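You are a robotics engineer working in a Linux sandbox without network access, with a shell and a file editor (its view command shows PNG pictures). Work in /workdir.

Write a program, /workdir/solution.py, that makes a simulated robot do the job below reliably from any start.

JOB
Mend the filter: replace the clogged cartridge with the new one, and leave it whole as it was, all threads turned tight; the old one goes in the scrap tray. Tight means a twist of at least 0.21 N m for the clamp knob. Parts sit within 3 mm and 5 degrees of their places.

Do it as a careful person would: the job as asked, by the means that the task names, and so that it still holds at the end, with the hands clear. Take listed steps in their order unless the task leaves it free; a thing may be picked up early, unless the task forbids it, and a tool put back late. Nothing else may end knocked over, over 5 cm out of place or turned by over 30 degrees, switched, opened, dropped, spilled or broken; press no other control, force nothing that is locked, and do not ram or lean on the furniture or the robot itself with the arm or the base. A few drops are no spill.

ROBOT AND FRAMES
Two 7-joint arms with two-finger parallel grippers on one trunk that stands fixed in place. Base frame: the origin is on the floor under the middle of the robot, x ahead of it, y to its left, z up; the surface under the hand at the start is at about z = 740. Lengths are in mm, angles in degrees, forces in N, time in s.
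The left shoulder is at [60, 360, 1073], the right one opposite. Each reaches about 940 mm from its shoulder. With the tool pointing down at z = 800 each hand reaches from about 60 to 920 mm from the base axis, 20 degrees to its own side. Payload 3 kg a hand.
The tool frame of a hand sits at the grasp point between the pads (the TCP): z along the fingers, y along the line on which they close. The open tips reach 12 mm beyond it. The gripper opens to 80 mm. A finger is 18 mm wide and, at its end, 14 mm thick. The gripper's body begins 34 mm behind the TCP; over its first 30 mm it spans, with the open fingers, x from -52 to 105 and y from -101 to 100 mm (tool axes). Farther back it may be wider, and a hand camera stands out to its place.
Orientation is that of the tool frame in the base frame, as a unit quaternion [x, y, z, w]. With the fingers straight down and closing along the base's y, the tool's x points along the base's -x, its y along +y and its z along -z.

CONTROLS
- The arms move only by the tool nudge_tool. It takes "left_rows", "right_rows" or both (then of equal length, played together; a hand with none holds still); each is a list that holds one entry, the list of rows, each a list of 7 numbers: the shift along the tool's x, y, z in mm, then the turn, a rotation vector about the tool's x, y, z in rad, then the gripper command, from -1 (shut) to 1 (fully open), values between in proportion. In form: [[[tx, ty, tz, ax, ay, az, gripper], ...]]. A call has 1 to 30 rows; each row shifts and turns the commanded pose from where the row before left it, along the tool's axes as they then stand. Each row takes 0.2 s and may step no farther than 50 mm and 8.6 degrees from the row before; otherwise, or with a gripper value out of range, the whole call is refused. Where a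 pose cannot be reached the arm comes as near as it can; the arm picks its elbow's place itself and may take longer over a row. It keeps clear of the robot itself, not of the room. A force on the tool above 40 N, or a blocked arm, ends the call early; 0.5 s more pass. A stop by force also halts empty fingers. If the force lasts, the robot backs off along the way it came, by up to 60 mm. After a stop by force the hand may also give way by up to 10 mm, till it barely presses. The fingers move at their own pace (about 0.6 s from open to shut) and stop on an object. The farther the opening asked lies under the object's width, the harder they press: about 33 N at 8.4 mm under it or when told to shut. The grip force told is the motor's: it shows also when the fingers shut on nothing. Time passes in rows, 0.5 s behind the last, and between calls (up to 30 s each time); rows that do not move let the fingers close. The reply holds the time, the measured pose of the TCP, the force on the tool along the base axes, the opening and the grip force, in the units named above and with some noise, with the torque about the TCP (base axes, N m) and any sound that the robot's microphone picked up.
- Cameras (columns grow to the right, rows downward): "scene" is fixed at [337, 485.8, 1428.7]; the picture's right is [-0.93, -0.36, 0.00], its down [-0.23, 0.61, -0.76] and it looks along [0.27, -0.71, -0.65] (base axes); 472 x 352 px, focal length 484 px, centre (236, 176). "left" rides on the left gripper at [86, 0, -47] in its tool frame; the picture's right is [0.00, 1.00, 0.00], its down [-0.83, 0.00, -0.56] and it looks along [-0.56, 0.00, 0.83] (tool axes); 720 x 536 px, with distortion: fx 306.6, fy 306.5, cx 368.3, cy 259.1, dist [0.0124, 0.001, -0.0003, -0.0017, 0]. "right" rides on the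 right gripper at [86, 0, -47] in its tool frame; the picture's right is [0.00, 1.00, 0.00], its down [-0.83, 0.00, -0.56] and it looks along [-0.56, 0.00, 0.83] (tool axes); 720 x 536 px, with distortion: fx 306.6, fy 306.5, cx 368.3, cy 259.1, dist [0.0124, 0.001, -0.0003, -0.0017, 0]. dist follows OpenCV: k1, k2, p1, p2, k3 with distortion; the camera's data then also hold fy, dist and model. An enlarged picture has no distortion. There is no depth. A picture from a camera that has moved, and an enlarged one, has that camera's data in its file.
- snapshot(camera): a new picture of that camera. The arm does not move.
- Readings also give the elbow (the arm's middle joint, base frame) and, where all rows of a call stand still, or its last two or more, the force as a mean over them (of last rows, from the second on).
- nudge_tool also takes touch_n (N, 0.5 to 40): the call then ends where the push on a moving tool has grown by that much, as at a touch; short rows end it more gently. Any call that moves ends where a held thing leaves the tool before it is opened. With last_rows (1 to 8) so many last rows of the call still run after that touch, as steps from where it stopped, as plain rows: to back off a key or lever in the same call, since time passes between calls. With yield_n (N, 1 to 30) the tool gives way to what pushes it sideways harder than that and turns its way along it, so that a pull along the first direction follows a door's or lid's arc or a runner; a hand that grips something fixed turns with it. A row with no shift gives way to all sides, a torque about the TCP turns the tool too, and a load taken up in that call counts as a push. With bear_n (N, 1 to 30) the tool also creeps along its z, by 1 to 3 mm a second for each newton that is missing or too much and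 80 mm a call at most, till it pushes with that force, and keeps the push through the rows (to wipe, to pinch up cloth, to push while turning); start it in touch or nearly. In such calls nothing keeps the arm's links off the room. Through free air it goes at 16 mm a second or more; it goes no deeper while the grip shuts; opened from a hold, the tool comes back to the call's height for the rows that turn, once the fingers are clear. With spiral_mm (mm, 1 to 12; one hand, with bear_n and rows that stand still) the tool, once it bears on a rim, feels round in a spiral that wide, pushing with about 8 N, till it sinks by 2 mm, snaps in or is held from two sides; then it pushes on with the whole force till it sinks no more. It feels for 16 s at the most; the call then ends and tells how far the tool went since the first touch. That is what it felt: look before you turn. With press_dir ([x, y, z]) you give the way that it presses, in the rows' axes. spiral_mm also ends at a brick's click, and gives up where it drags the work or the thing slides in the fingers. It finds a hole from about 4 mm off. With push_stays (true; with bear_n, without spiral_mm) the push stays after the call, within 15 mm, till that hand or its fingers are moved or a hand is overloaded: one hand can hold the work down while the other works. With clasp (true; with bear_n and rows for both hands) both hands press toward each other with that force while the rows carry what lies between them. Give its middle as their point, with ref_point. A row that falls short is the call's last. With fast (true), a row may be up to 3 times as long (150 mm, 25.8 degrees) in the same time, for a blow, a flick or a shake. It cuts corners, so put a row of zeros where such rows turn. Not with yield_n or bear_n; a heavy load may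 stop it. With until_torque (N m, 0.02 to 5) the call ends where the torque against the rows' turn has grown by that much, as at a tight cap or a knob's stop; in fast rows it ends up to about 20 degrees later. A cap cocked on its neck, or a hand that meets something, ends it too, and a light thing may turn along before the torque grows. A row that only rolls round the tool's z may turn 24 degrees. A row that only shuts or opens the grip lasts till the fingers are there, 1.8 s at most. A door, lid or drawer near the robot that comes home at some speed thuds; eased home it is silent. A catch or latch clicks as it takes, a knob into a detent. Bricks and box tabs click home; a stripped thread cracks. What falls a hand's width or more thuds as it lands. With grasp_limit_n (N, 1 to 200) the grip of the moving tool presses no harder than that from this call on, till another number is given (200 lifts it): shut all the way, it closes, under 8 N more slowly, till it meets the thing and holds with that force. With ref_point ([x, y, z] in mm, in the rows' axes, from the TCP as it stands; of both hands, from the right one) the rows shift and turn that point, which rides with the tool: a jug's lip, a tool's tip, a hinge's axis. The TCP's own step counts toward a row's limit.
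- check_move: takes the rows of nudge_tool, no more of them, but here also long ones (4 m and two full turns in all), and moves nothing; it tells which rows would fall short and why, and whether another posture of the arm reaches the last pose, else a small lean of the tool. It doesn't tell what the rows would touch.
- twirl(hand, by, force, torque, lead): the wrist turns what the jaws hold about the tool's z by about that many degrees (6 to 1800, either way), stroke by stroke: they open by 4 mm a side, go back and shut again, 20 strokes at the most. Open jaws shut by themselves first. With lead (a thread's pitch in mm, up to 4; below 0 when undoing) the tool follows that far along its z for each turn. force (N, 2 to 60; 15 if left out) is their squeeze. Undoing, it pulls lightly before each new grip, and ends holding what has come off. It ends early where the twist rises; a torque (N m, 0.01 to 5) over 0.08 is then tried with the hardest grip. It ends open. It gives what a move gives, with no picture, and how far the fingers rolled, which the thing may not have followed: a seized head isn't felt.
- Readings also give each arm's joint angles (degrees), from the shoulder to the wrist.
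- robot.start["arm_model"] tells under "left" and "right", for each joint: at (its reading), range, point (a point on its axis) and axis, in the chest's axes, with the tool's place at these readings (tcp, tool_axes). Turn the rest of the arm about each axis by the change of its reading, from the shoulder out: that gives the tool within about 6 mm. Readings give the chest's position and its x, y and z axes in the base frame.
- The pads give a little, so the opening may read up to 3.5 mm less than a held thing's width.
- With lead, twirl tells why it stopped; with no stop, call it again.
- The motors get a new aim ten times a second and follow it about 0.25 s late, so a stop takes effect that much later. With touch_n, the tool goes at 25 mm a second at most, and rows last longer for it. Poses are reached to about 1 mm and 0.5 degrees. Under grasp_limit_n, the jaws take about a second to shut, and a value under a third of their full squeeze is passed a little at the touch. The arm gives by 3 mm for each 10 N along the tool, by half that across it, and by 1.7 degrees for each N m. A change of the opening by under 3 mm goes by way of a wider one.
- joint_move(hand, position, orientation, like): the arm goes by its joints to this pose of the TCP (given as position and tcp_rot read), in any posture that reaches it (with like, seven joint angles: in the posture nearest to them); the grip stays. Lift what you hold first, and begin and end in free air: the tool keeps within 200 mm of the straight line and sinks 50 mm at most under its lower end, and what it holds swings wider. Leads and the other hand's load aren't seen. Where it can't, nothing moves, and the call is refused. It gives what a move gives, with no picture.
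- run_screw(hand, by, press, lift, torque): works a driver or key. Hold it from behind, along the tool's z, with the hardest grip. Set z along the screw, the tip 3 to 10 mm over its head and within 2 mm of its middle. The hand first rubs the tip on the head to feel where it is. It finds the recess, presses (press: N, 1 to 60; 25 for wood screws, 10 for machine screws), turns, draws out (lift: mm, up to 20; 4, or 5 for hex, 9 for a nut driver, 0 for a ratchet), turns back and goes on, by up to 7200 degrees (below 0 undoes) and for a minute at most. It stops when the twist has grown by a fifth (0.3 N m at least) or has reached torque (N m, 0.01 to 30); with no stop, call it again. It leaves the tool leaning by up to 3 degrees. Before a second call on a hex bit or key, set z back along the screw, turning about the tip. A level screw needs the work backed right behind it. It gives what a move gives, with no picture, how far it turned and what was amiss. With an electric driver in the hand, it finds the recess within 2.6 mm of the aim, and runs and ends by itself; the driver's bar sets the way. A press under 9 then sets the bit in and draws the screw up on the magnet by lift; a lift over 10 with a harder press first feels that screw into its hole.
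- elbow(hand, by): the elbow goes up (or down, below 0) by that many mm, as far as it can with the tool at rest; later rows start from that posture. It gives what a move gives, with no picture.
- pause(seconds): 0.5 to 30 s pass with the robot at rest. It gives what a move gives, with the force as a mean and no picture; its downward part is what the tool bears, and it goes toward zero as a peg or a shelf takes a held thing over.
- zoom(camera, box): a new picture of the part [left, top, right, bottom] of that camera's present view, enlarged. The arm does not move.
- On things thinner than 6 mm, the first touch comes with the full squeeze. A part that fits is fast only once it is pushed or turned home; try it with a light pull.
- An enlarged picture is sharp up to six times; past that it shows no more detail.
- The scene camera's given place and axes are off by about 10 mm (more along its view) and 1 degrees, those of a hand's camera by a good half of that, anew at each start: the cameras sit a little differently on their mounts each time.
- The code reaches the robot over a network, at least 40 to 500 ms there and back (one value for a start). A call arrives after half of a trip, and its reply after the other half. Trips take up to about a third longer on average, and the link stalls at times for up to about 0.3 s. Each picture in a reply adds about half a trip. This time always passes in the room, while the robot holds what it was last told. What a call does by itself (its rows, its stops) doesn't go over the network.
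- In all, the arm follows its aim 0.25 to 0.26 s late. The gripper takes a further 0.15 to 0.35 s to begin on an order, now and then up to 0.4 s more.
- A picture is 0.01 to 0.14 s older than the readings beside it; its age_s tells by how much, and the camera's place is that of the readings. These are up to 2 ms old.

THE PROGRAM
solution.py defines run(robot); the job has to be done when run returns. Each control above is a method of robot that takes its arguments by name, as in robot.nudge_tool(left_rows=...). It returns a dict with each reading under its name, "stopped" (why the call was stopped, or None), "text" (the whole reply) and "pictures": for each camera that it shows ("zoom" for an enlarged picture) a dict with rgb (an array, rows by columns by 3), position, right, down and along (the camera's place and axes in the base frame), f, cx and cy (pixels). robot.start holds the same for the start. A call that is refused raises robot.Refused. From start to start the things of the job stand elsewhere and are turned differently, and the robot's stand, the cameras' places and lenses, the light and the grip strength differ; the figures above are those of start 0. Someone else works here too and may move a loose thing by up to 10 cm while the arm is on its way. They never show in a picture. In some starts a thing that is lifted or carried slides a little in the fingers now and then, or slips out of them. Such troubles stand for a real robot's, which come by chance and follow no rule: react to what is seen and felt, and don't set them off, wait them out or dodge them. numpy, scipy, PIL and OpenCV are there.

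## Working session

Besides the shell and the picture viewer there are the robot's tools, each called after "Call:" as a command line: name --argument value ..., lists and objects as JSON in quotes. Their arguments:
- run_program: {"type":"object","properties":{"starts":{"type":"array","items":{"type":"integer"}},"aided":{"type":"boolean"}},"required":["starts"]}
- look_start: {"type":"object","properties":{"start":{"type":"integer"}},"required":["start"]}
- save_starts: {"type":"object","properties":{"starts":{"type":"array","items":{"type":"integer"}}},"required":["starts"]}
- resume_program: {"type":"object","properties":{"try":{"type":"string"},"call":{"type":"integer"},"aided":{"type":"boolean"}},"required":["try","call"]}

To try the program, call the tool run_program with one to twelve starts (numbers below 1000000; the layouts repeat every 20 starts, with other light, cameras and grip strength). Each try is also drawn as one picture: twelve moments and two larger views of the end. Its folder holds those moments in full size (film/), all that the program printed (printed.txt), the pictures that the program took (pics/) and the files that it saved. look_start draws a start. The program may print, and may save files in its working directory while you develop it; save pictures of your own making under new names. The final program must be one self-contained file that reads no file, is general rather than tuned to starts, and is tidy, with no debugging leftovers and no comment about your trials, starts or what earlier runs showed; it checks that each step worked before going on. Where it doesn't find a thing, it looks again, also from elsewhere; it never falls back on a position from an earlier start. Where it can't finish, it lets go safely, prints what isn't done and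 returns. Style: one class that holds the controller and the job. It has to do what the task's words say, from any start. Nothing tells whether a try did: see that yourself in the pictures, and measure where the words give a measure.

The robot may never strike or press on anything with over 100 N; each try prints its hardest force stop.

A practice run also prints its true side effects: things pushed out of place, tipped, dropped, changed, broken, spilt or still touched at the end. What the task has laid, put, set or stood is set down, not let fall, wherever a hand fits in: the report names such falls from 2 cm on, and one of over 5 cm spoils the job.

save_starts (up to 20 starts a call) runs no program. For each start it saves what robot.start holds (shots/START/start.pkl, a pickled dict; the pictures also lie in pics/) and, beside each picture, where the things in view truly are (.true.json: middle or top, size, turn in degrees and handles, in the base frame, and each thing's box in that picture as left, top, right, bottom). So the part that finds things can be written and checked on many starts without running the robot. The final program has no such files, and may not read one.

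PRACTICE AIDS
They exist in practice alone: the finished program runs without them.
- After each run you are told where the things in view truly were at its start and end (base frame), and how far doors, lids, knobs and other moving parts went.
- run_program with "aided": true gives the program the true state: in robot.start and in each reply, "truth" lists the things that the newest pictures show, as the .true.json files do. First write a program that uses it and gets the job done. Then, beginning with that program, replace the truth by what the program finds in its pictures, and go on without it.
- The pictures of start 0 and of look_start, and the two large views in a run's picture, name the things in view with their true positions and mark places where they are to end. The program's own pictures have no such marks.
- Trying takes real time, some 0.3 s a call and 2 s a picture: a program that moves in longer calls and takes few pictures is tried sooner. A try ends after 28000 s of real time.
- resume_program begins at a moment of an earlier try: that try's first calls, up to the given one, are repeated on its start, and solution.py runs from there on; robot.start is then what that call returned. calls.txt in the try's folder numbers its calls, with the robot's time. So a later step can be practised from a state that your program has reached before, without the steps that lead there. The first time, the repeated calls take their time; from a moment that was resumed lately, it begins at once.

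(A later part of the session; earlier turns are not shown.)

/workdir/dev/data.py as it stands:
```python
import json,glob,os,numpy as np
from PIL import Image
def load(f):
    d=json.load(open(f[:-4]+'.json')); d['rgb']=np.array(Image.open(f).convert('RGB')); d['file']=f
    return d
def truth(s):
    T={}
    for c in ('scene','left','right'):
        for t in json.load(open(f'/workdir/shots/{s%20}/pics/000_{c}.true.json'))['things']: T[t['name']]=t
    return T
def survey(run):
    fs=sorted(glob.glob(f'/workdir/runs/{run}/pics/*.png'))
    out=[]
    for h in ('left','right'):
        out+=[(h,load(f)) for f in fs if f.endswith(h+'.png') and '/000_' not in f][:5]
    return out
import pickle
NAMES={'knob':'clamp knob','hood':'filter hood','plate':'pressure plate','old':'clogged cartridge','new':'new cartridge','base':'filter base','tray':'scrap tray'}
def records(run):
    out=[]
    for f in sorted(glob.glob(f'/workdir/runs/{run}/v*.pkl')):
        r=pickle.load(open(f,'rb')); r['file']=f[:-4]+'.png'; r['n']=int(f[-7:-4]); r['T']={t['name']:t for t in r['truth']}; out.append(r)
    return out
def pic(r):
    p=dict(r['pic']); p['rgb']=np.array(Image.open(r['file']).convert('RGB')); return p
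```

```bash
cd /workdir; sed -n 900,1350p dev/final.py
```

```text
    def on_filter(self, point):
        return self.apart(point, self.things["base"][0]) < 28

    def approach(self, name, goal):
        """Bring a hand over a part that stands, if possible one that also reaches the goal.
        Tell whether there is room to grip it from above."""
        for _ in range(5):
            foot, axes = self.things[name]
            hand = max(SIDE, key=lambda hand: (
                self.reaches(hand, foot), goal is None or self.reaches(hand, goal),
                hand == self.hand))
            self.work_with(hand)
            self.opening[hand] = min(80, PARTS[name]["width"] + 18)
            point = foot + PARTS[name]["grip"] * axes[:, 2]
            yaw, room = self.best_yaw(point, name)
            if room < 1 and not self.on_filter(foot):
                return False
            self.travel(point, yaw)
            if self.sight(name, hand) < 12:
                return True
        raise RuntimeError(f"the {name} doesn't stand still")

    def caught(self, point):
        """Pull lightly on the gripped part, and go back to the point. Tell whether it is fast."""
        caught = self.move(self.hand, self.over(self.hand, point[2] + 4), 1, touch_n=3)
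        self.move(self.hand, point, 2)
        return caught

    def hold(self, name):
        """Note that the part is in the fingers."""
        (point, tool), (foot, axes) = self.pose(self.hand), self.things[name]
        self.held = name, tool.T @ (foot - point), tool.T @ axes
        self.stack = [each for each in self.stack if each != name]
        self.astray.add(name)

    def take(self, name, goal=None):
        """Pick a part up from above."""
        for _ in range(6):
            if self.upright(self.things[name][1]) and self.approach(name, goal):
                break
            self.rescue(name)
        else:
            raise RuntimeError(f"the {name} can't be stood up in the open")
        hand, part, (foot, axes) = self.hand, PARTS[name], self.things[name]
        point = foot + part["grip"] * axes[:, 2]
        self.move(hand, np.r_[point[:2], self.aim[hand][0][2]])
        self.feel(hand, point)
        fit = self.match([self.look(hand)], {name: (foot, axes)}, self.moves((5, 5, 0)))
        if not self.note(name, [fit]):
            raise RuntimeError(f"the {name} isn't between the fingers")
        self.settle(hand, self.things[name][0] + part["grip"] * axes[:, 2], 0.7)
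        self.grip(hand, name)
        if name == "knob" and name in self.stack and self.caught(self.aim[hand][0]):
            raise RuntimeError(f"the {name} is stuck")
        self.hold(name)
        self.move(hand, self.over(hand, self.aim[hand][0][2] + 12), 2)
        self.move(hand, self.over(hand, CLEAR + part["grip"]), 12)
        self.look(hand)

    def raising(self, axis, was):
        """For a part whose z is this axis in the tool's frame, and rose by was where it lay:
        the tilt at which to set it down, and whether that raises it (if head down, by half)."""
        rises = np.array([self.frame(0, tilt)[2] @ axis for tilt in TILTS])
        if rises.max() > (0.95 if was > -0.3 else was + 0.65):
            return TILTS[rises.argmax()], True
        return TILTS[np.argmin(np.abs(rises - was) + np.abs(TILTS) / 1000)], False

    def grips(self, name):
        """Ways to grip a part however it lies: merit, hand, pose, width, and the part's pose."""
        part, ends = PARTS[name], [self.things[name]]
        lying = abs(self.things[name][1][2, 2]) < 0.85
        holds = [(aside, *hold) for aside in range(0, 360, 180 if lying else 15)
                 for hold in part["holds"]]
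        if lying and name in ("old", "new"):
            # A cartridge is the same at both ends, and short enough to be gripped by them.
            length = part["solids"][0][2]
            ends.append(self.reverse(name, *self.things[name]))
            holds += [(aside, length / 2, length) for aside in (90, 270)]
        for (foot, axes), (aside, height, width), tilt, hand in itertools.product(
                ends, holds, (TILTS[0], -25, 0, TILTS[-1]), SIDE):
            point = foot + height * axes[:, 2]
            higher = max(self.floor(point) + 18 - point[2], 0)
            if higher < 14:
                pose = np.r_[point + higher * UP, self.bearing(axes[:, 2]) + aside, tilt]
                room = self.room_at(hand, self.body(min(80, width + 16)), pose)
                down, raised = self.raising(axes[:, 2] @ self.frame(*pose[3:]), axes[2, 2])
                merit = min(room, 7) - abs(tilt + 10) / 50
                merit += (raised and room > 3) * (6 + abs(down - tilt) / 40)
                merit -= np.linalg.norm(self.from_shoulder(hand, point)) / 500
                yield merit, hand, pose, width, (foot, axes)

    def rescue(self, name):
        """Do one move toward having a part stand in the open that lies, or stands in a tight place."""
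        merit, hand, pose, width, self.things[name] = max(self.grips(name), key=lambda grip: grip[0])
        neighbours = [each for each, (foot, axes) in self.things.items()
                      if each != name and self.upright(axes) and foot[2] == TABLE
                      and not self.on_filter(foot) and self.apart(foot, pose) < 130]
        if merit < 0 and neighbours and not self.upright(self.things[name][1]):
            self.take(min(neighbours, key=lambda each: self.apart(self.things[each][0], pose)))
            self.put(self.parking([(pose, 120)]))
            return self.search(name)
        self.work_with(hand)
        self.opening[hand] = min(80, width + 16)
        self.travel(pose, pose[3])
        if self.sight(name, hand) < 4:
            self.travel(pose, *pose[3:])
            self.feel(hand, pose)
            self.grip(hand, name, width)
            self.hold(name)
            self.set_down()
            self.search(name)

    def set_down(self):
        """Set the held part down: raised, or else lying as it can be raised next time."""
        name, _, axes = self.held
        tilt, raised = self.raising(axes[:, 2], self.things[name][1][2, 2])
        stances = [(0, tilt)]
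        if not raised:
            stances.append((self.bearing(self.frame(0, tilt) @ axes[:, 2]), TILTS[0]))
        self.lower(self.free_spot([self.hand], stances), stances)
        self.release()

    def load_offset(self):
        """From the foot of the held part to the TCP."""
        return -self.pose(self.hand)[1] @ self.held[1]

    def release(self):
        """Open the fingers and rise. The part is thought to stay where it is."""
        hand, (name, foot, axes), self.held = self.hand, self.held, None
        point, tool = self.pose(hand)
        self.things[name] = point + tool @ foot, tool @ axes
        self.jaws(hand, self.read(hand, "width") + 16)
        self.move(hand, self.over(hand, max(CLEAR + 12, point[2])), 12)

    def lower(self, spot, stances=UPRIGHT):
        """Carry the held part to a spot, and down till it touches."""
        hand, (name, foot, axes), tilt = self.hand, self.held, stances[0][1]
        tool = self.frame(0, tilt)
        height = spot[2] - (tool @ foot)[2] + self.sag(name, tool @ axes)
        self.travel(spot, self.best_yaw(np.r_[spot[:2], height], name, stances)[0], tilt)
        if not self.move(hand, self.over(hand, height + 7), 5, touch_n=3):
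            self.move(hand, self.over(hand, height - 5), 1.5, touch_n=3)

    def put(self, spot):
        """Set the held part down, and see that it stands."""
        name = self.held[0]
        self.lower(spot)
        self.look(self.hand)
        if abs(self.things[name][0][2] - spot[2]) > 5:
            raise RuntimeError(f"the {name} didn't get down")
        self.release()
        self.things[name] = np.r_[self.things[name][0][:2], spot[2]], np.eye(3)
        self.sight(name, self.hand)

    def parking(self, keep_off=()):
        """A spot for the held part, from which it can be fetched for the filter again."""
        alone = self.reaches(self.hand, self.things["base"][0])
        return self.free_spot([self.hand] if alone else SIDE, keep_off=keep_off)

    def fetch(self, name, goal):
        """Take a part for a goal, passing it over the bench if no one hand reaches both."""
        self.take(name, goal)
        if not self.reaches(self.hand, goal):
            self.put(self.free_spot(SIDE))
            self.take(name, goal)

    def rest_height(self, name):
        return PARTS[name]["seat"] + (THREAD if name == "knob" else 0)

    def over_filter(self, name):
        base = self.things["base"][0]
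        self.travel(base, self.best_yaw(base + (CLEAR - TABLE) * UP, name)[0])

    def thread_on(self):
        """Lower the held part over the rod till it rests. If it catches, feel round for the hole."""
        hand, name = self.hand, self.held[0]
        for _ in range(4):
            self.over_filter(name)
            if self.sight("base", hand) < 12:
                break
        entry = self.things["base"][0] + PARTS[name]["entry"] * UP + self.load_offset()
        self.settle(hand, np.r_[entry[:2], self.pose(hand)[0][2]], 1.0)
        for _ in range(3):
            self.feel(hand, self.over(hand, entry[2]))
            if self.sight("base", hand) > 5:
                raise RuntimeError("the filter has been moved")
            foot = self.things["base"][0] + self.load_offset()
            entry, seat = foot + PARTS[name]["entry"] * UP, foot[2] + self.rest_height(name)
            self.settle(hand, entry, 0.5)
            for radius in (1.5, 2.0, 2.5, 0):
                self.move(hand, self.over(hand, seat - 4), 1.5, touch_n=3)
                if self.pose(hand)[0][2] < seat + 2.5:
                    return
                if radius:
                    time = np.linspace(0, 1, 25)[:, None]
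                    circles = radius * np.minimum(1, 3 * np.minimum(time, 1 - time))
                    steps = np.diff(circles * self.level(1080 * time[:, 0]), axis=0)
                    self.play(hand, np.pad(steps, ((0, 0), (0, 4))), bear_n=2)
        raise RuntimeError(f"the {name} doesn't go onto the rod")

    # ------------------------------------------------------------------ the thread

    def hold_poses(self, bearing):
        """The poses by which a level hand comes in at this bearing to the ring of the base."""
        ahead = self.level(bearing)
        ring = self.things["base"][0] + 54 * UP - 8 * ahead
        return [np.r_[ring - back * ahead + up * UP, bearing + 180, HOLD_TILT]
                for back, up in ((50, 270), (50, 70), (20, 20), (0, 0))]

    def plan_hold(self):
        """Choose the hand and the bearing with most room that the arms can reach, and tell
        whether the new cartridge has to make way."""
        base, plans = self.things["base"][0], []
        body = np.vstack([self.body(80), [(CRANK, 0, -WRIST, 68)]])
        for hand, aside, moved in itertools.product(SIDE, range(25, 91, 5), ([], ["new"])):
            if self.reaches(self.other(hand), base):
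                bearing = self.azimuth(hand, base) - SIDE[hand] * aside
                way = self.hold_poses(bearing)
                room = min(self.clearance(body, pose, ["base", *self.stack, *moved])
                           for pose in way[1:])
                failed = max(self.failures(hand, pose) for pose in way)
                merit = min(room, 15) - 0.05 * abs(aside - 55) - 10 * failed - 10 * len(moved)
                plans.append((merit, hand, bearing, bool(moved)))
        for _, hand, bearing, moved in sorted(plans, reverse=True):
            poses, way = [self.aimed(hand)], self.hold_poses(bearing)
            for pose in (*way, 2 * way[-1] - way[-2]):
                poses += list(self.waypoints(hand, poses[-1], pose, 100, 15))
            rows = [[*map(float, row[:6]), 1.0] for row in self.rows(hand, poses[1:])]
            if "short" not in self.call("check_move", **{hand + "_rows": [rows]})["text"]:
                return hand, bearing, moved
        raise RuntimeError("neither hand can get at the base")

    def hold_base(self):
        """Grip the base from the side, with the other hand out of the way."""
        for hand in SIDE:
            self.rest(hand)
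        helper, bearing, make_way = self.plan_hold()
        if make_way:
            self.take("new")
            self.put(self.parking([(self.things["base"][0] - back * self.level(bearing), radius)
                                   for back, radius in ((80, 110), (150, 110), (230, 70))]))
            self.rest(self.hand)
        self.hand, self.opening[helper] = self.other(helper), 80
        above, before = self.hold_poses(bearing)[:2]
        self.move(helper, above)
        self.helper = helper, [above]
        self.feel(helper, before)
        self.helper = helper, [before, above]
        if self.sight("base", helper) > 8:
            raise RuntimeError("the filter has been moved")
        near, ring = self.hold_poses(bearing)[2:]
        self.feel(helper, near)
        self.feel(helper, ring, 3)
        self.settle(helper, ring[:3], 0.6)
        self.grip(helper, "base")

    def reach_knob(self, way):
        """Put the open fingers round the knob, with the wrist wound back for a stroke that way."""
        hand, places = self.hand, []
        yaw = self.middle_yaw(hand, self.things["knob"][0]) + way * STROKE / 2
        self.opening[hand] = 40
        self.travel(self.things["knob"][0], yaw - way * 180)
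        # Seen from opposite sides, what is left of the camera's error cancels.
        for side in (yaw - way * 180, yaw):
            self.move(hand, [*self.aim[hand][0], side])
            self.sight("base", hand)
            places.append(self.things["knob"][0])
        point = np.mean(places, axis=0) + PARTS["knob"]["grip"] * UP
        self.settle(hand, np.r_[point[:2], self.pose(hand)[0][2]], 0.7)
        self.feel(hand, self.over(hand, point[2]), 3)
        self.settle(hand, point)
        self.grip(hand, "knob")

    def regrip(self, angle):
        self.play(self.hand, [[0] * 6 + [40], *self.roll(angle, 23.9, 40), [0] * 7])
        if abs(self.read(self.hand, "width") - PARTS["knob"]["width"]) > 4:
            raise RuntimeError("the fingers lost the knob")

    def twist(self):
        """The mean torque about the vertical on the working hand."""
        return np.mean([self.call("pause", seconds=0.5)[self.hand + "_torque"][2] for _ in range(4)])

    def leave_knob(self, height):
        """Let go of knob and base, and see that the knob sits at this height."""
        self.jaws(self.hand, 40)
        self.move(self.hand, self.over(self.hand, CLEAR + 20), 8)
        there = self.on_rod("knob", height)
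        self.free_base()
        if not there:
            raise RuntimeError("the knob isn't at the height where it should be")

    def free_base(self):
        hand, way = self.helper
        self.rest(self.other(hand))
        self.jaws(hand, 80)
        for pose, step in zip(way, (10, 25)):
            self.move(hand, pose, step)
        self.helper = None
        self.rest(hand)

    # ------------------------------------------------------------------ the steps

    def unscrew(self):
        """Turn the knob off its thread and leave it resting on the rod."""
        self.hold_base()
        self.reach_knob(-1)
        top = TABLE + self.rest_height("knob") + PARTS["knob"]["grip"]
        for stroke in range(1, 22):
            lead = PITCH if self.aim[self.hand][0][2] < top else 0
            self.play(self.hand, self.roll(-STROKE, 23.9, lead=lead))
            if (stroke % 4 == 0 or not lead) and not self.caught(self.aim[self.hand][0]):
                return self.leave_knob(self.rest_height("knob"))
            self.regrip(STROKE)
        raise RuntimeError("the knob doesn't come off its thread")

    def remove(self, name):
        """Take a part off the filter and stand it on the bench."""
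        if self.on_filter(self.things[name][0]):
            if name == "knob" and name in self.stack:
                self.unscrew()
            self.take(name)
            self.put(self.parking())

    def scrapped(self):
        ends = np.array([self.things["old"][0], self.reverse("old", *self.things["old"])[0]])
        return np.abs((ends - self.tray[0]) @ self.tray[1])[:, :2].max() < TRAY_HALF - 5

    def scrap(self):
        """Stand the clogged cartridge in the tray."""
        if self.scrapped():
            return
        self.fetch("old", self.tray[0])
        for _ in range(3):
            middle = self.tray[0]
            point = middle + (TRAY_FLOOR + PARTS["old"]["grip"]) * UP
            self.travel(middle, self.best_yaw(point, "old")[0])
            if not self.locate_tray([self.look(self.hand)]):
                self.put(self.parking())
                self.search("tray")
                raise RuntimeError("the tray has been moved")
            if np.linalg.norm(self.tray[0] - middle) < 15:
                break
        self.put(self.tray[0] + TRAY_FLOOR * UP)
        if not self.scrapped():
            raise RuntimeError("the clogged cartridge isn't in the tray")

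    def mount(self, name):
        """Put a part on the filter and see that it sits."""
        if name not in self.stack:
            self.fetch(name, self.things["base"][0])
            self.thread_on()
            self.release()
            if not self.on_rod(name, self.rest_height(name)):
                raise RuntimeError(f"the {name} doesn't sit on the filter")

    def tighten(self):
        """Start the knob on its thread, run it down and turn it tight."""
        self.hold_base()
        self.reach_knob(1)
        hand, caught = self.hand, False
        for _ in range(21):
            point = self.aim[hand][0]
            if caught:
                seated = self.play(hand, self.roll(STROKE, 12, lead=PITCH), until_torque=0.12)
            else:
                seated = self.play(hand, self.roll(STROKE, 12), bear_n=5, until_torque=0.12)
                caught = seated or self.caught(point - PITCH * STROKE / 360 * UP)
            yaw = self.middle_yaw(hand, point) + STROKE / 2
            self.regrip(-60 * round((yaw - self.aimed(hand)[3] + 60) % 360 / 60 - 1))
            if seated and self.wring():
                return self.leave_knob(PARTS["knob"]["seat"])
        raise RuntimeError("the knob doesn't get tight")

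    def wring(self):
        """Turn the seated knob on in small steps. Tell whether it got tight."""
        turned = 0
        while turned < 120:
            twist = self.twist()
            if twist > TIGHT:
                return True
            step = np.clip((TIGHT - twist) * 50, 3, 10)
            self.play(self.hand, self.roll(step, 3))
            turned += step
        self.regrip(-120)
        return False

    # ------------------------------------------------------------------ mishaps

    def let_go(self):
        """Leave nothing in the hands, and get them clear of the work."""
        self.call("pause", seconds=1.5)
        self.aim = {hand: self.pose(hand) for hand in SIDE}
        hand = self.hand
        if self.held and self.read(hand, "width") > PARTS[self.held[0]]["width"] / 2:
            self.set_down()
        elif self.held:
            self.release()
        elif self.opening[hand] == 0:
            self.jaws(hand, 40 if self.helper else self.read(hand, "width") + 16)
        if self.aim[hand][0][2] < CLEAR + 12:
            self.move(hand, self.over(hand, CLEAR + 12), 10)
        if self.helper:
            self.free_base()

    def recover(self):
        """Let go, and find the things that aren't known to be in their places."""
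        self.let_go()
        self.rest(self.hand)
        for name in sorted(self.astray):
            if name != "base" and self.on_filter(self.things[name][0]):
                self.over_filter(name)
                if self.on_rod(name, self.rest_height(name)):
                    continue
            self.search(name)

    def attempt(self, step, *arguments):
        for mishaps in range(TRIES):
            try:
                if mishaps:
                    self.recover()
                return step(*arguments)
            except RuntimeError:
                if mishaps == TRIES - 1:
                    raise

    def run(self):
        steps = [("finding the things", self.survey),
                 *[(f"taking off the {name}", self.remove, name) for name in ("knob", "hood", "plate")],
                 ("scrapping the clogged cartridge", self.scrap),
                 ("fitting the new cartridge", self.mount, "new"),
                 *[(f"putting back the {name}", self.mount, name) for name in ("plate", "hood", "knob")],
                 ("tightening the knob", self.tighten)]
        for index, (_, step, *arguments) in enumerate(steps):
            try:
                self.attempt(step, *arguments)
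            except RuntimeError as trouble:
                with contextlib.suppress(RuntimeError):
                    self.let_go()
                print(f"Gave up: {trouble}. Not done: {', '.join(left[0] for left in steps[index:])}.")
                return
        print("The filter is mended.")


def run(robot):
    FilterMender(robot).run()
```

```bash
cd /workdir; ls runs | tail -30; cat dev/wrap.py; cat dev/plan1.py; cat dev/mk.sh; cat dev/lg.sh; cat dev/off7.py; nproc; free -g
```

```text
018_start0
018_start13
018_start16
018_start8
019_start13
020_start0
021_start100
021_start101
021_start102
021_start105
021_start108
021_start109
021_start110
021_start111
021_start113
021_start114
021_start117
021_start119
022_start120
022_start121
022_start122
022_start123
022_start124
022_start125
022_start126
022_start131
022_start133
022_start134
022_start137
022_start139


# ---- development wrapper
import time, pickle, traceback, sys
np.set_printoptions(precision=1,suppress=True,linewidth=200)
T0=time.time(); LOG=open('log.txt','w',buffering=1)
def log(*a): print(*a,file=LOG)
NAMES={'knob':'clamp knob','hood':'filter hood','plate':'pressure plate','old':'clogged cartridge','new':'new cartridge','base':'filter base','tray':'scrap tray'}
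class Dev(FilterMender):
    n=0; T={}; depth=0
    def call(s,name,**k):
        s.n+=1
        r=super().call(name,**k)
        for t in r.get('truth',[]): s.T[t['name']]=dict(t,n=s.n)
        f=sys._getframe(1); who=[]
        while f and f.f_code.co_name!='attempt':
            if f.f_code.co_name not in('play','w','call','snap'): who.append(f.f_code.co_name)
            f=f.f_back
        who='<'.join(who[:3])
        if name=='snapshot':
            h=k['camera']; p=dict(r['pictures'][h]); p.pop('rgb')
            pickle.dump(dict(hand=h,pic=p,pos=s.pose(h),width=s.read(h,'width'),truth=r.get('truth',[]),who=who,me={a:b for a,b in s.__dict__.items() if a in('things','stack','held','tray','hand','astray','mounting','bench_tone')}),open(f's{s.n:04d}.pkl','wb'))
            log(s.n,'snap',h,who); return r
        if name=='check_move': log(s.n,'check',list(k),r['text'][:150]); return r
        h=next((x for x in SIDE if x+'_rows' in k),k.get('hand',s.hand)); p,R=s.pose(h)
        ex=[l[:130] for l in r['text'].split('\n') if not l.startswith(('left_','right_','chest','clock','left joints','right joints','stops so far'))]
        ex=[e.replace('the force on the tool changed by as much as was asked','TOUCH') for e in ex]
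        log(s.n,f"t{r['clock']:.0f} W{time.time()-T0:.0f}",who,h[0],p,s.angles(R).round(0),'F',np.array(r.get(h+'_mean force',r[h+'_wrist_force'])),'Tz',r[h+'_torque'][2],'w',r[h+'_width'],*ex,'j',np.round(r[h+'_joint angles']).astype(int))
        return r
    def err(s,name):
        t=s.T.get(NAMES[name])
        if not t or t['n']!=s.n: return ''
        foot=s.tray[0] if name=='tray' else s.things[name][0]
        return 'ERR',foot-[*t['centre'][:2],t['foot_top_z'][0]],'tilt',t.get('tilt')
    def fit(s,*a):
        r=super().fit(*a); s.share=r[1]; return r
    def coloured(s,*a):
        s.col=super().coloured(*a); return s.col
    def match(s,views,group,moves,strict=False):
        r=super().match(views,group,moves,strict)
        if not strict or r[1]: log('    match',*group,'strict'*strict,round(s.share,2),round(s.col,2),'OK' if r[1] else 'NO',next(iter(r[0].values()))[0])
        return r
    def locate(s,name,views):
        r=super().locate(name,views); log('   locate',name,r,s.things[name][0],*s.err(name)); return r
    def locate_tray(s,views):
        r=super().locate_tray(views); log('   tray',r,s.tray and s.tray[0],*(s.err('tray') if r else '')); return r
    def measure_load(s,view):
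        super().measure_load(view); log('   load',s.held[0],s.held[1],*s.err(s.held[0]))
    def on_rod(s,name,h):
        r=super().on_rod(name,h); log('   on_rod',name,r,s.things[name][0],*s.err(name)); return r
    def map_room(s):
        super().map_room(); pickle.dump({k:v for k,v in s.__dict__.items() if k not in('robot','state')},open('survey.pkl','wb'))
    def twist(s):
        r=super().twist(); log('   TWIST',round(r,3)); return r
    def recover(s):
        log('RECOVER',s.astray,s.stack)
        try: super().recover()
        except RuntimeError as e: log('MISHAP in recover',e); raise
    def attempt(s,step,*a):
        def w(*a):
            log('STEP',step.__name__,*a); s.phase=step.__name__
            try: return step(*a)
            except RuntimeError as e: log('MISHAP',e); print('mishap:',step.__name__,*a,s.n,str(e)[:70]); raise
        return super().attempt(w,*a)
    def detect_fallen(s,name,views):
        r=super().detect_fallen(name,views); t=s.T.get(NAMES[name],{}); f,a=s.things[name]
        log('   fallen',name,len(views),r,f+a[:,2]*PARTS[name]['solids'][-1][2]/2,'axis',a[:,2].round(2).tolist(),'TRUE',t.get('centre'),t.get('tilt'),t.get('n')); return r
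    def grips(s,name):
        g=list(super().grips(name))
        for x in sorted(g,key=lambda g:-g[0])[:2]: log('   grip',round(x[0],1),*x[1:4])
        return g
    def plan_hold(s):
        r=super().plan_hold(); log('   plan',r); return r
    def hood_reversed(s,v):
        r=super().hood_reversed(v); log('   reversed',r); return r
    drops=None; phase=None
    def travel(s,point,yaw,tilt=0.):
        if s.state['clock']>3000: raise SystemError('dev time cap')
        if s.drops is None:
            b=s.things['base'][0]; k=min(PLAN,key=lambda k:np.hypot(*(b[:2]-k)))
            s.drops={(n,p):l for n,p,l in PLAN[k]} if np.hypot(*(b[:2]-k))<5 else {}; log('DROPS',s.drops); s.rng=np.random.default_rng(int(b[0]*100))
        key=s.held and (s.held[0],s.phase)
        if key in s.drops and s.apart(s.aim[s.hand][0],point)>60 and s.upright(s.things[s.held[0]][1]):
            lean=s.drops.pop(key); h=s.hand; name=key[0]; log('INJECT',key,lean); base=s.things['base'][0]
            if lean=='low':
                body=s.body(80); height=PARTS[name]['grip']*0.64+PARTS[name]['solids'][0][0]*0.77+8
                spot=s.free_spot([h],[(0,-50)])+height*UP
                for _ in range(200):
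                    p=np.r_[spot+[*s.rng.uniform(-30,30,2),0],s.rng.uniform(-180,180),-50]
                    if s.room_at(h,body,p)>12: break
                else: p=np.r_[spot,s.best_yaw(spot,name,[(0,-50)])[0],-50]
                super().travel(p,p[3],-50); s.feel(h,p,10); s.jaws(h,80); s.move(h,s.over(h,960),15)
            elif lean=='near':
                u=s.unit((s.free_spot([h])-base)*[1,1,0]); p=base+u*(PARTS[name]['solids'][-1][0]*0+70)
                super().travel(p,s.aimed(h)[3]); s.move(h,s.over(h,912)); s.jaws(h,50)
            else:
                if lean: s.move(h,np.r_[s.over(h,s.aim[h][0][2]+10),s.aimed(h)[3],-lean])
                st=s.aimed(h); rows=s.rows(h,s.waypoints(h,st,np.r_[point[:2],st[2:]],20,7.5)); k=max(1,int(s.rng.uniform(.45,.75)*len(rows)))
                for r in rows[max(k-3,0):]: r[6]=80
                with contextlib.suppress(RuntimeError): s.play(h,rows[:k+1])
            s.jaws(h,0); raise RuntimeError('injected drop')
        return super().travel(point,yaw,tilt)
PLAN={(0,0):[]}
def run(robot):
    try: Dev(robot).run()
    except Exception: log(traceback.format_exc()); raise
PLAN.update({(636,-99):[('new','remove','low'),('plate','mount','near')],
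(626,21):[('hood','remove','low'),('knob','mount',0)],
(553,-66):[('knob','remove',25),('old','scrap','low')],
(621,43):[('plate','remove','low'),('hood','mount','low')],
(642,131):[('knob','mount','near')],
(539.5,46):[('knob','remove',0)],
(606.5,55):[('new','mount','low'),('plate','mount',25)],
(557,2.5):[('knob','remove',0),('plate','remove','near')],
(584,179):[('new','mount','low')],
(484,-109):[('knob','mount',25)],
(609.5,13.7):[('hood','mount','low')],
(597,-64):[('knob','mount','low')],
})
cat /workdir/dev/final.py /workdir/dev/wrap.py > /workdir/solution.py; python3 -m pyflakes /workdir/dev/final.py 2>/dev/null; python3 -c "import ast;ast.parse(open('/workdir/solution.py').read())"
# usage: lg.sh run from to [width]
awk -v a=$2 -v b=$3 '/^[0-9]+ /{n=$1} n>=a && n<=b' /workdir/runs/$1/log.txt | grep -v " snap " | sed -E 's/  +/ /g; s/\[ /[/g; s/stopped in row/row/; s/\((left|right) hand\)//; s/TOUCH.* j \[/TOUCH j [/; s/move<//; s/ W[0-9]+//' | cut -c1-${4:-170}
from rr import *
for run,name,ns in (('021_start105','knob',(254,256,258,260,262)),('021_start119','hood',(240,242,244,246,248)),('021_start119','hood',(267,269,271,273,275)),('021_start119','hood',(292,294,296,298,300)),('021_start119','knob',(105,107,109,111,113)),('021_start119','plate',(151,153,155,157,159)),('021_start117','new',(42,44,46,48,50)),('021_start109','hood',(217,219,221,223,225)),('021_start109','hood',(271,273,275,277,279)),('021_start113','knob',(126,128,130,132,134))):
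    m,v,r=load(run,ns[0]); views=[load(run,n)[1] for n in ns]; m.failed=[]; m.held=None
    t=time.time(); ok=m.detect_fallen(name,views); foot,axes=m.things[name]; print(run,name,ok,foot+axes[:,2]*PARTS[name]['solids'][-1][2]/2,axes[:,2].round(2).tolist())
    t=time.time(); g=sorted(m.grips(name),key=lambda g:-g[0]); t=time.time()-t
    for x in g[:2]: print('   ',round(x[0],1),*x[1:4])
    _,m.hand,pose,w,m.things[name]=g[0]; T=m.frame(*pose[3:]); foot,axes=m.things[name]; m.held=name,T.T@(foot-pose[:3]),T.T@axes
    tilt,raised=m.raising(m.held[2][:,2],axes[2,2]); st=[(0,tilt)]+([] if raised else [(m.bearing(m.frame(0,tilt)@m.held[2][:,2]),-50)])
    t2=time.time(); sp=m.free_spot([m.hand],st); print('    ->',np.array(st),raised,sp,np.array(m.best_yaw(sp+max(20,-(m.frame(0,tilt)@m.held[1])[2])*UP,name,st)),round(t,1),round(time.time()-t2,1))
for run in RUNS[:19]:
    m=surveyed(run); m.failed=[]; out=[]
    for h in SIDE:
        m.hand=h; out.append(round(m.best_yaw(m.things['new'][0]+67*UP,'new')[1]))
    print(run[9:],out,end='; ')
2
               total        used        free      shared  buff/cache   available
Mem:               3           0           3           0           0           3
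Swap:              0           0           0
```

```bash
cd /workdir; cat dev/off.py; cat dev/kin.py; ls runs/022_*139* | head -20; ls runs/022_*139* | wc -l
```

```text
import sys,time,importlib,pickle,os
from final import *
import data
from data import NAMES,records,pic,truth
np.set_printoptions(precision=1,suppress=True,linewidth=170)
def toolpose(p):
    R=np.c_[p['right'],p['down'],p['along']]; Rc=np.array([[0,-.829,-.559],[1,0,0],[0,-.559,.829]]); Rt=Rotation.from_matrix(R@Rc.T).as_matrix()
    return np.array(p['position'])-Rt@[86,0,-47],Rt
class Fake:
    Refused=KeyError
    start=pickle.load(open('/workdir/shots/0/start.pkl','rb'))
class Off(FilterMender):
    def __init__(s,queue): super().__init__(Fake()); s.queue=list(queue); s.searched=[]
    def go_high(s,*a): pass
    def search(s,n): s.searched.append(n)
    def call(s,name,**k):
        if name=='snapshot':
            h,p,pose,w=s.queue.pop(0); s.state=dict(s.state); s.state.update({h+'_position':pose[0],h+'_tcp_rot':Rotation.from_matrix(pose[1]).as_quat(),h+'_width':w})
            return dict(pictures={h:p})
        return dict(text='')
    def view(s,r): s.queue=[(r['hand'],pic(r),r['pos'],r['width'])]; return s.develop(s.snap(r['hand']))
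RUNS=[f'013_start{s}' for s in range(12)]+['015_start12','015_start13','016_start14','016_start16','016_start17','016_start18','016_start19','014_start1','016_start8']
def shots(run):
    if run.startswith('013'): return [(h,p,toolpose(p),80) for h,p in data.survey(run)]
    return [(r['hand'],pic(r),r['pos'],r['width']) for r in records(run) if r['tag']=='survey']
def surveyed(run,fresh=False):
    f=f'/tmp/sv_{run}.pkl'; m=Off([])
    if fresh or not os.path.exists(f):
        m=Off(shots(run)); m.survey(); pickle.dump({k:v for k,v in m.__dict__.items() if k not in('robot','state')},open(f,'wb'))
    m.__dict__.update(pickle.load(open(f,'rb'))); return m
def px(p): return tuple(int(v) for v in((700-p[1])*0.4,(1000-p[0])*0.4))
def mapimg(m):
    im=np.zeros(m.room.shape+(3,),np.uint8); im[m.room>0]=(90,90,90); im[m.bench>0]=(200,150,100)
    im=cv2.resize(im[::-1,::-1],None,fx=2,fy=2,interpolation=cv2.INTER_NEAREST)
    for n in('base','new'): cv2.circle(im,px(m.things[n][0]),int(PARTS[n]['solids'][0][0]*.4),(255,255,255),-1)
    cv2.polylines(im,[np.array([px(m.tray[0]+m.tray[1]@[a*60,b*60,0]) for a,b in((1,1),(1,-1),(-1,-1),(-1,1))])],True,(0,0,255),2)
    return im
if __name__=='__main__':
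    ims=[]
    for run in RUNS[:20]:
        t=time.time(); m=surveyed(run,'f' in sys.argv); s=int(run.split('start')[1]); T=truth(s)
        for r in (records(run)[:10] if not run.startswith('013') else []): T.update(r['T'])
        e=[(m.things[n][0] if n!='tray' else m.tray[0])[:2]-T[NAMES[n]]['centre'][:2] if NAMES[n] in T else None for n in('base','new','tray')]
        m.aim={h:(np.array([420,400*SIDE[h],1150.]),m.frame(0)) for h in SIDE}
        h,b,mw=m.plan_hold(); body=np.vstack([m.body(80),[(88,0,-207,68)]]); P=m.hold_poses(b); c=min(m.clearance(body,p,['base',*m.stack]) for p in P[1:])
        print(run,*e,m.searched,m.things['base'][0][:2],h,round(b),round(abs(b-m.azimuth(h,m.things['base'][0]))),"clear",round(c),mw,round(time.time()-t,1))
        im=mapimg(m)
        for q in body: cv2.circle(im,px(P[-1][:3]+m.frame(*P[-1][3:])@q[:3]),int(q[3]*.4),(0,255,0),1)
        cv2.putText(im,run,(5,20),0,0.6,(0,255,255),1); ims.append(im[30:-10,40:-40])
    cv2.imwrite('m.png',np.vstack([np.hstack(ims[i:i+4]) for i in range(0,20,4)]))
def draw(m,v,group,size=380):
    im=np.nan_to_num(v['rgb']); im=np.clip(im*110/np.median(im[im>0]),0,255).astype(np.uint8)[...,::-1]
    S=3; im=cv2.resize(im,None,fx=S,fy=S,interpolation=cv2.INTER_CUBIC); U=[]
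    for n in group:
        P,T=m.outline(n,*group[n],v['eye']); P=P[~m.hidden(P,v['eye'],{**m.things,**group})]; uv=(m.project(v,P)+0.5)*S-0.5; U.append(uv)
        for q in np.clip(uv,-99,9999): cv2.circle(im,tuple(np.rint(q).astype(int).tolist()),2,(0,255,0),-1)
    U=np.clip(np.vstack(U),0,im.shape[1::-1]); c=(U.min(0)+U.max(0))/2; s=int((U.max(0)-U.min(0)).max()*1.2+20)
    return cv2.resize(cv2.getRectSubPix(im,(s,s),tuple(map(float,np.clip(c,0,np.array(im.shape[1::-1])-1)))),(size,size),interpolation=cv2.INTER_AREA)
def sheet(ims,cols=4,out='m.png'):
    ims=ims+[ims[0]*0]*(-len(ims)%cols); cv2.imwrite(out,np.vstack([np.hstack(ims[i:i+cols]) for i in range(0,len(ims),cols)]))
import pickle,numpy as np,json
from scipy.spatial.transform import Rotation as Rot
np.set_printoptions(precision=0,suppress=True,linewidth=170)
class Arm:
    def __init__(s,m,chest):
        s.at=np.array(m['at']); s.lim=np.array(m['range']); s.pt=np.array(m['point'])+chest; s.ax=np.array(m['axis']); s.ax/=np.linalg.norm(s.ax,axis=1)[:,None]
        s.p=np.array(m['tcp'])+chest; s.R=Rot.from_matrix(np.array(m['tool_axes']).T).as_matrix()
    def fk(s,q):
        R=np.eye(3);t=np.zeros(3);P=[];A=[]
        for i in range(7):
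            P.append(R@s.pt[i]+t);A.append(R@s.ax[i])
            Q=Rot.from_rotvec(s.ax[i]*np.radians(q[i]-s.at[i])).as_matrix()
            t=t+R@(s.pt[i]-Q@s.pt[i]);R=R@Q
        return R@s.p+t,R@s.R,np.array(P),np.array(A)
    def ik(s,p,R,q,n=60,null=0.0):
        q=np.array(q,float); mid=s.lim.mean(1); half=(s.lim[:,1]-s.lim[:,0])/2
        for k in range(n):
            p0,R0,P,A=s.fk(q)
            e=np.r_[(p-p0)/300,Rot.from_matrix(R@R0.T).as_rotvec()]
            J=np.r_[np.cross(A,p0-P).T/300,A.T]
            Ji=J.T@np.linalg.inv(J@J.T+1e-3*np.eye(6))
            d=Ji@e
            if null and k<n-10: d+=(np.eye(7)-Ji@J)@(-null*((q-mid)/half)**3)
            d*=min(1,0.3/max(1e-9,np.abs(d).max()))
            q=np.clip(q+np.degrees(d),s.lim[:,0],s.lim[:,1])
        return q,np.linalg.norm(e)*300
def side(phi,th):
    z=np.array([np.cos(np.radians(phi))*np.cos(np.radians(th)),np.sin(np.radians(phi))*np.cos(np.radians(th)),-np.sin(np.radians(th))])
    y=np.cross(z,[0,0,1]); y/=np.linalg.norm(y); return np.c_[np.cross(y,z),y,z]
if __name__=='__main__':
    st=pickle.load(open('shots/0/start.pkl','rb'))
    a=Arm(st['arm_model']['left'],np.array(st['chest position']))
    rng=np.random.default_rng(0)
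    for c in [(636,-99),(484,-108),(556,2),(642,130),(544,151),(612,286),(484,108)]:
        for phi in (-120,-90,-70,-50,-30,-10,10):
            R=side(phi,12); p=np.array([*c,792.]); best=[]
            for k in range(8):
                q,e=a.ik(p,R,np.clip(a.at+rng.normal(0,1,7)*[30,20,40,20,90,30,90],a.lim[:,0],a.lim[:,1]),60,0.3)
                if e<1: best.append((np.minimum(q-a.lim[:,0],a.lim[:,1]-q).min(),k,q))
            if best:
                m,_,q=max(best); P=a.fk(q)[2]; print(c,phi,int(m),q,'elbow',P[3],'wrist',P[4])
            else: print(c,phi,'none')
calls.txt
film.png
log.txt
printed.txt
s0003.pkl
s0005.pkl
s0007.pkl
s0009.pkl
s0011.pkl
s0014.pkl
s0016.pkl
s0018.pkl
s0020.pkl
s0022.pkl
s0028.pkl
s0038.pkl
s0040.pkl
s0076.pkl
s0084.pkl
s0087.pkl
88
```

```bash
cd /workdir; cat runs/022_start126/printed.txt; grep -n -E "INJECT|MISHAP|grip |blocked|fallen" runs/022_start126/log.txt | cut -c1-260; echo; cat runs/022_start133/printed.txt; grep -n -E "INJECT|MISHAP|grip |blocked|fallen" runs/022_start133/log.txt | cut -c1-260; echo; cat runs/022_start139/printed.txt;  grep -n -E "INJECT|MISHAP|grip |blocked|fallen" runs/022_start139/log.txt | cut -c1-200
```

```text
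mishap: mount new 171 injected drop
mishap: mount new 194 the left hand was stopped: stopped in row 13 (left hand): the held thi
mishap: mount plate 265 the plate isn't between the fingers
mishap: mount plate 284 injected drop
mishap: mount plate 335 the right hand was stopped: stopped in row 12 (right hand): the arm wa
mishap: mount plate 345 something is in the right hand's way
mishap: mount plate 356 the right hand missed the plate
mishap: mount plate 363 the plate isn't where it was
mishap: mount plate 385 the right hand was stopped: stopped in row 4 (right hand): the held th
The filter is mended.
230:INJECT ('new', 'mount') low
238:MISHAP injected drop
259:   fallen new 5 True [693.3 150.7 760.3] axis [0.82, 0.58, -0.04] TRUE [693.0, 150.0, 761.0] 90 186
261:   grip 12.7 left [703.1 157.6 759.8 215.3  30. ] 40
262:   grip 12.7 left [712.9 164.5 759.3 215.3  30. ] 40
273:MISHAP the left hand was stopped: stopped in row 13 (left hand): the held thing left the tool; the commanded pose is now the measured one
294:   fallen new 5 True [692.3 200.5 759.5] axis [0.98, 0.17, -0.08] TRUE [692.0, 200.0, 761.0] 90 209
296:   grip 12.7 left [704.1 202.6 758.6 190.   30. ] 40
297:   grip 12.7 left [715.9 204.7 758.  190.   30. ] 40
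329:   fallen new 5 True [702.6 178.1 770. ] axis [0.0, 0.0, 1.0] TRUE [702.0, 177.0, 770.0] 180 237
379:MISHAP the plate isn't between the fingers
406:INJECT ('plate', 'mount') 25
410:MISHAP injected drop
430:   fallen plate 5 True [ 784.5 -113.   754.6] axis [-0.34, 0.76, -0.56] TRUE [785.0, -113.0, 754.0] 124 299
432:   grip -17.3 right [ 779.4 -101.6  758.   114.2  -50. ] 17.5
433:   grip -18.0 right [ 779.4 -101.6  758.   294.2   30. ] 17.5
476:   fallen plate 5 True [ 784.4 -113.1  754.9] axis [-0.33, 0.76, -0.56] TRUE [785.0, -113.0, 754.0] 124 329
477:   grip -17.3 right [ 779.3 -101.8  758.   113.8  -50. ] 17.5
478:   grip -22.6 right [ 779.3 -101.8  758.   113.8  -25. ] 17.5
486:335 t798 W1090 move<feel<rescue r [784.7 -99.1 773.2] [114. -50.] F [ 1.1 -0.7 -0.7] Tz -0.02 w 33.5 the right forearm leant on something, up to 43 N hardest press of base, trunk or arm so far: 43 N stopped in row 12 (right hand): the arm was blocked (fore
487:MISHAP the right hand was stopped: stopped in row 12 (right hand): the arm was blocked (forearm on something outside); the commanded pose is now the measured one
494:   grip -18.0 right [ 779.6 -101.6  758.   294.7   30. ] 17.5
495:   grip -27.0 right [ 787.9 -119.6  760.   294.7   30. ] 43
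504:MISHAP something is in the right hand's way
511:   grip -28.6 right [ 782.2 -101.8  758.   118.1  -50. ] 17.5
512:   grip -33.0 right [ 782.2 -101.8  758.   298.1   30. ] 17.5
522:MISHAP the right hand missed the plate
530:   grip -31.1 right [ 780.8 -103.1  758.   116.   -50. ] 17.5
531:   grip -33.0 right [ 780.8 -103.1  758.   296.    30. ] 17.5
536:MISHAP the plate isn't where it was
554:   fallen plate 5 True [ 811.9 -132.9  754.6] axis [-0.68, 0.39, -0.63] TRUE [810.0, -132.0, 754.0] 124 377
556:   grip 8.6 right [ 801.7 -127.   758.   149.9  -50. ] 17.5
557:   grip -2.6 right [ 801.7 -127.   758.   149.9  -25. ] 17.5
568:MISHAP the right hand was stopped: stopped in row 4 (right hand): the held thing left the tool; the commanded pose is now the measured one
586:   fallen plate 5 True [ 807.6 -129.2  751. ] axis [0.0, 0.0, 1.0] TRUE [808.0, -129.0, 751.0] 0 400
588:   grip 10.5 right [ 807.6 -129.2  766.    30.    30. ] 17.5
589:   grip 10.5 right [ 807.6 -129.2  766.   180.   -50. ] 17.5
620:   fallen plate 5 True [710.7 -11.1 751. ] axis [0.0, 0.0, 1.0] TRUE [711.0, -11.0, 751.0] 0 427

mishap: remove knob 120 injected drop
mishap: scrap 190 the right hand was stopped: stopped in row 12 (right hand): the arm wa
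The filter is mended.
149:INJECT ('knob', 'remove') 25
153:MISHAP injected drop
171:   fallen knob 5 True [577.3 198.8 753.1] axis [0.01, 0.02, -1.0] TRUE [578.0, 198.0, 754.0] 180 135
250:INJECT ('old', 'scrap') low
254:190 t460 W705 move<feel<travel r [ 807.5 -459.1  918.3] [158. -51.] F [-0.1  0.1 -0.5] Tz -0.01 w 40.8 the right forearm leant on something, up to 46 N hardest press of base, trunk or arm so far: 45 N stopped in row 12 (right hand): the arm was blocked (fo
255:MISHAP the right hand was stopped: stopped in row 12 (right hand): the arm was blocked (forearm on something outside); the commanded pose is now the measured one
281:   fallen old 5 True [469.6   6.7 770. ] axis [0.0, 0.0, 1.0] TRUE [470.0, 7.0, 770.0] 0 212
437:   grip 12.9 left [577.4 198.9 758.   71.4 -50. ] 32.5
438:   grip 12.9 left [577.4 198.9 758.   71.4  30. ] 32.5
472:   fallen knob 5 True [476.8  40.7 753.6] axis [0.9, 0.04, 0.42] TRUE [477.0, 40.0, 754.0] 65 328
473:   grip 10.2 left [483.4  41.  758.  182.5   0. ] 32.5
474:   grip 10.1 right [483.4  41.  758.  182.5   0. ] 32.5
502:   fallen knob 5 True [478.6  34.  753.8] axis [0.0, 0.0, 1.0] TRUE [478.0, 33.0, 754.0] 0 352

mishap: remove knob 96 injected drop
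mishap: mount hood 234 the left hand was stopped: stopped in row 8 (left hand): the held thin
mishap: mount hood 254 something is in the left hand's way
mishap: mount hood 294 something is in the right hand's way
mishap: mount hood 303 something is in the left hand's way
mishap: mount hood 312 something is in the right hand's way
mishap: mount hood 321 something is in the left hand's way
mishap: mount hood 330 something is in the right hand's way
mishap: mount hood 339 something is in the left hand's way
mishap: mount hood 348 something is in the left hand's way
mishap: mount hood 358 something is in the right hand's way
Gave up: something is in the right hand's way. Not done: putting back the hood, putting back the knob, tightening the knob.
117:INJECT ('knob', 'remove') 0
120:MISHAP injected drop
137:   fallen knob 5 False [509.8 109.9 938.6] axis [0.0, -0.0, 1.0] TRUE [532.0, 62.0, 897.0] 0 111
138:   fallen knob 2 False [509.8 109.9 938.6] axis [0.0, -0.0, 1.0] TRUE [532.0, 62.0, 897.0] 0 111
140:   fallen knob 2 True [532.1  62.6 896.8] axis [-0.01, 0.0, 1.0] TRUE [532.0, 62.0, 897.0] 0 111
349:MISHAP the left hand was stopped: stopped in row 8 (left hand): the held thing left the tool; the commanded pose is now the measured one
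371:   fallen hood 5 True [602.8  61.5 767.5] axis [0.16, -0.99, 0.0] TRUE [603.0, 61.0, 769.0] 90 249
373:   grip 0.3 left [596.7  99.  767.3 -80.7  30. ] 57
374:   grip -0.6 right [596.7  99.  767.3  99.3 -25. ] 57
382:MISHAP something is in the left hand's way
389:   grip -0.6 right [596.4  98.8 767.3  99.5 -25. ] 57
390:   grip -0.7 left [608.9  23.8 767.6 -80.5 -25. ] 57
435:   fallen hood 5 True [602.7  61.4 767.6] axis [0.16, -0.99, 0.01] TRUE [603.0, 61.0, 769.0] 90 288
436:   grip -0.6 right [596.6  98.9 767.3  99.2 -25. ] 57
437:   grip -1.1 left [608.8  23.9 767.9 -80.8 -25. ] 57
446:MISHAP something is in the right hand's way
453:   grip 0.1 left [609.4  23.1 767.9 -80.2 -25. ] 57
454:   grip -3.5 left [608.1  31.  767.8 -80.2 -25. ] 57
462:MISHAP something is in the left hand's way
469:   grip -6.9 right [607.4  32.  767.8  99.4  30. ] 57
470:   grip -10.1 right [608.7  24.1 767.9  99.4  30. ] 57
478:MISHAP something is in the right hand's way
485:   grip -14.7 left [596.3  98.5 767.3 -80.6  30. ] 57
486:   grip -15.6 left [608.7  23.5 767.9 -80.6 -25. ] 57
494:MISHAP something is in the left hand's way
501:   grip -15.6 right [596.6  98.8 767.3  99.4 -25. ] 57
502:   grip -15.8 left [609.   23.8 767.9 -80.6 -25. ] 57
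510:MISHAP something is in the right hand's way
517:   grip -14.9 left [609.3  23.1 767.9 -80.2 -25. ] 57
518:   grip -16.4 left [602.8  60.6 767.6 -80.2 -50. ] 57
526:MISHAP something is in the left hand's way
533:   grip -16.8 left [602.4  61.5 767.6 -80.5  30. ] 57
534:   grip -17.0 left [602.4  61.5 767.6 -80.5 -50. ] 57
542:MISHAP something is in the left hand's way
550:   grip -17.7 right [602.5  61.3 767.6  99.5 -25. ] 57
551:   grip -18.3 right [602.5  61.3 767.6  99.5  30. ] 57
559:MISHAP something is in the right hand's way
```

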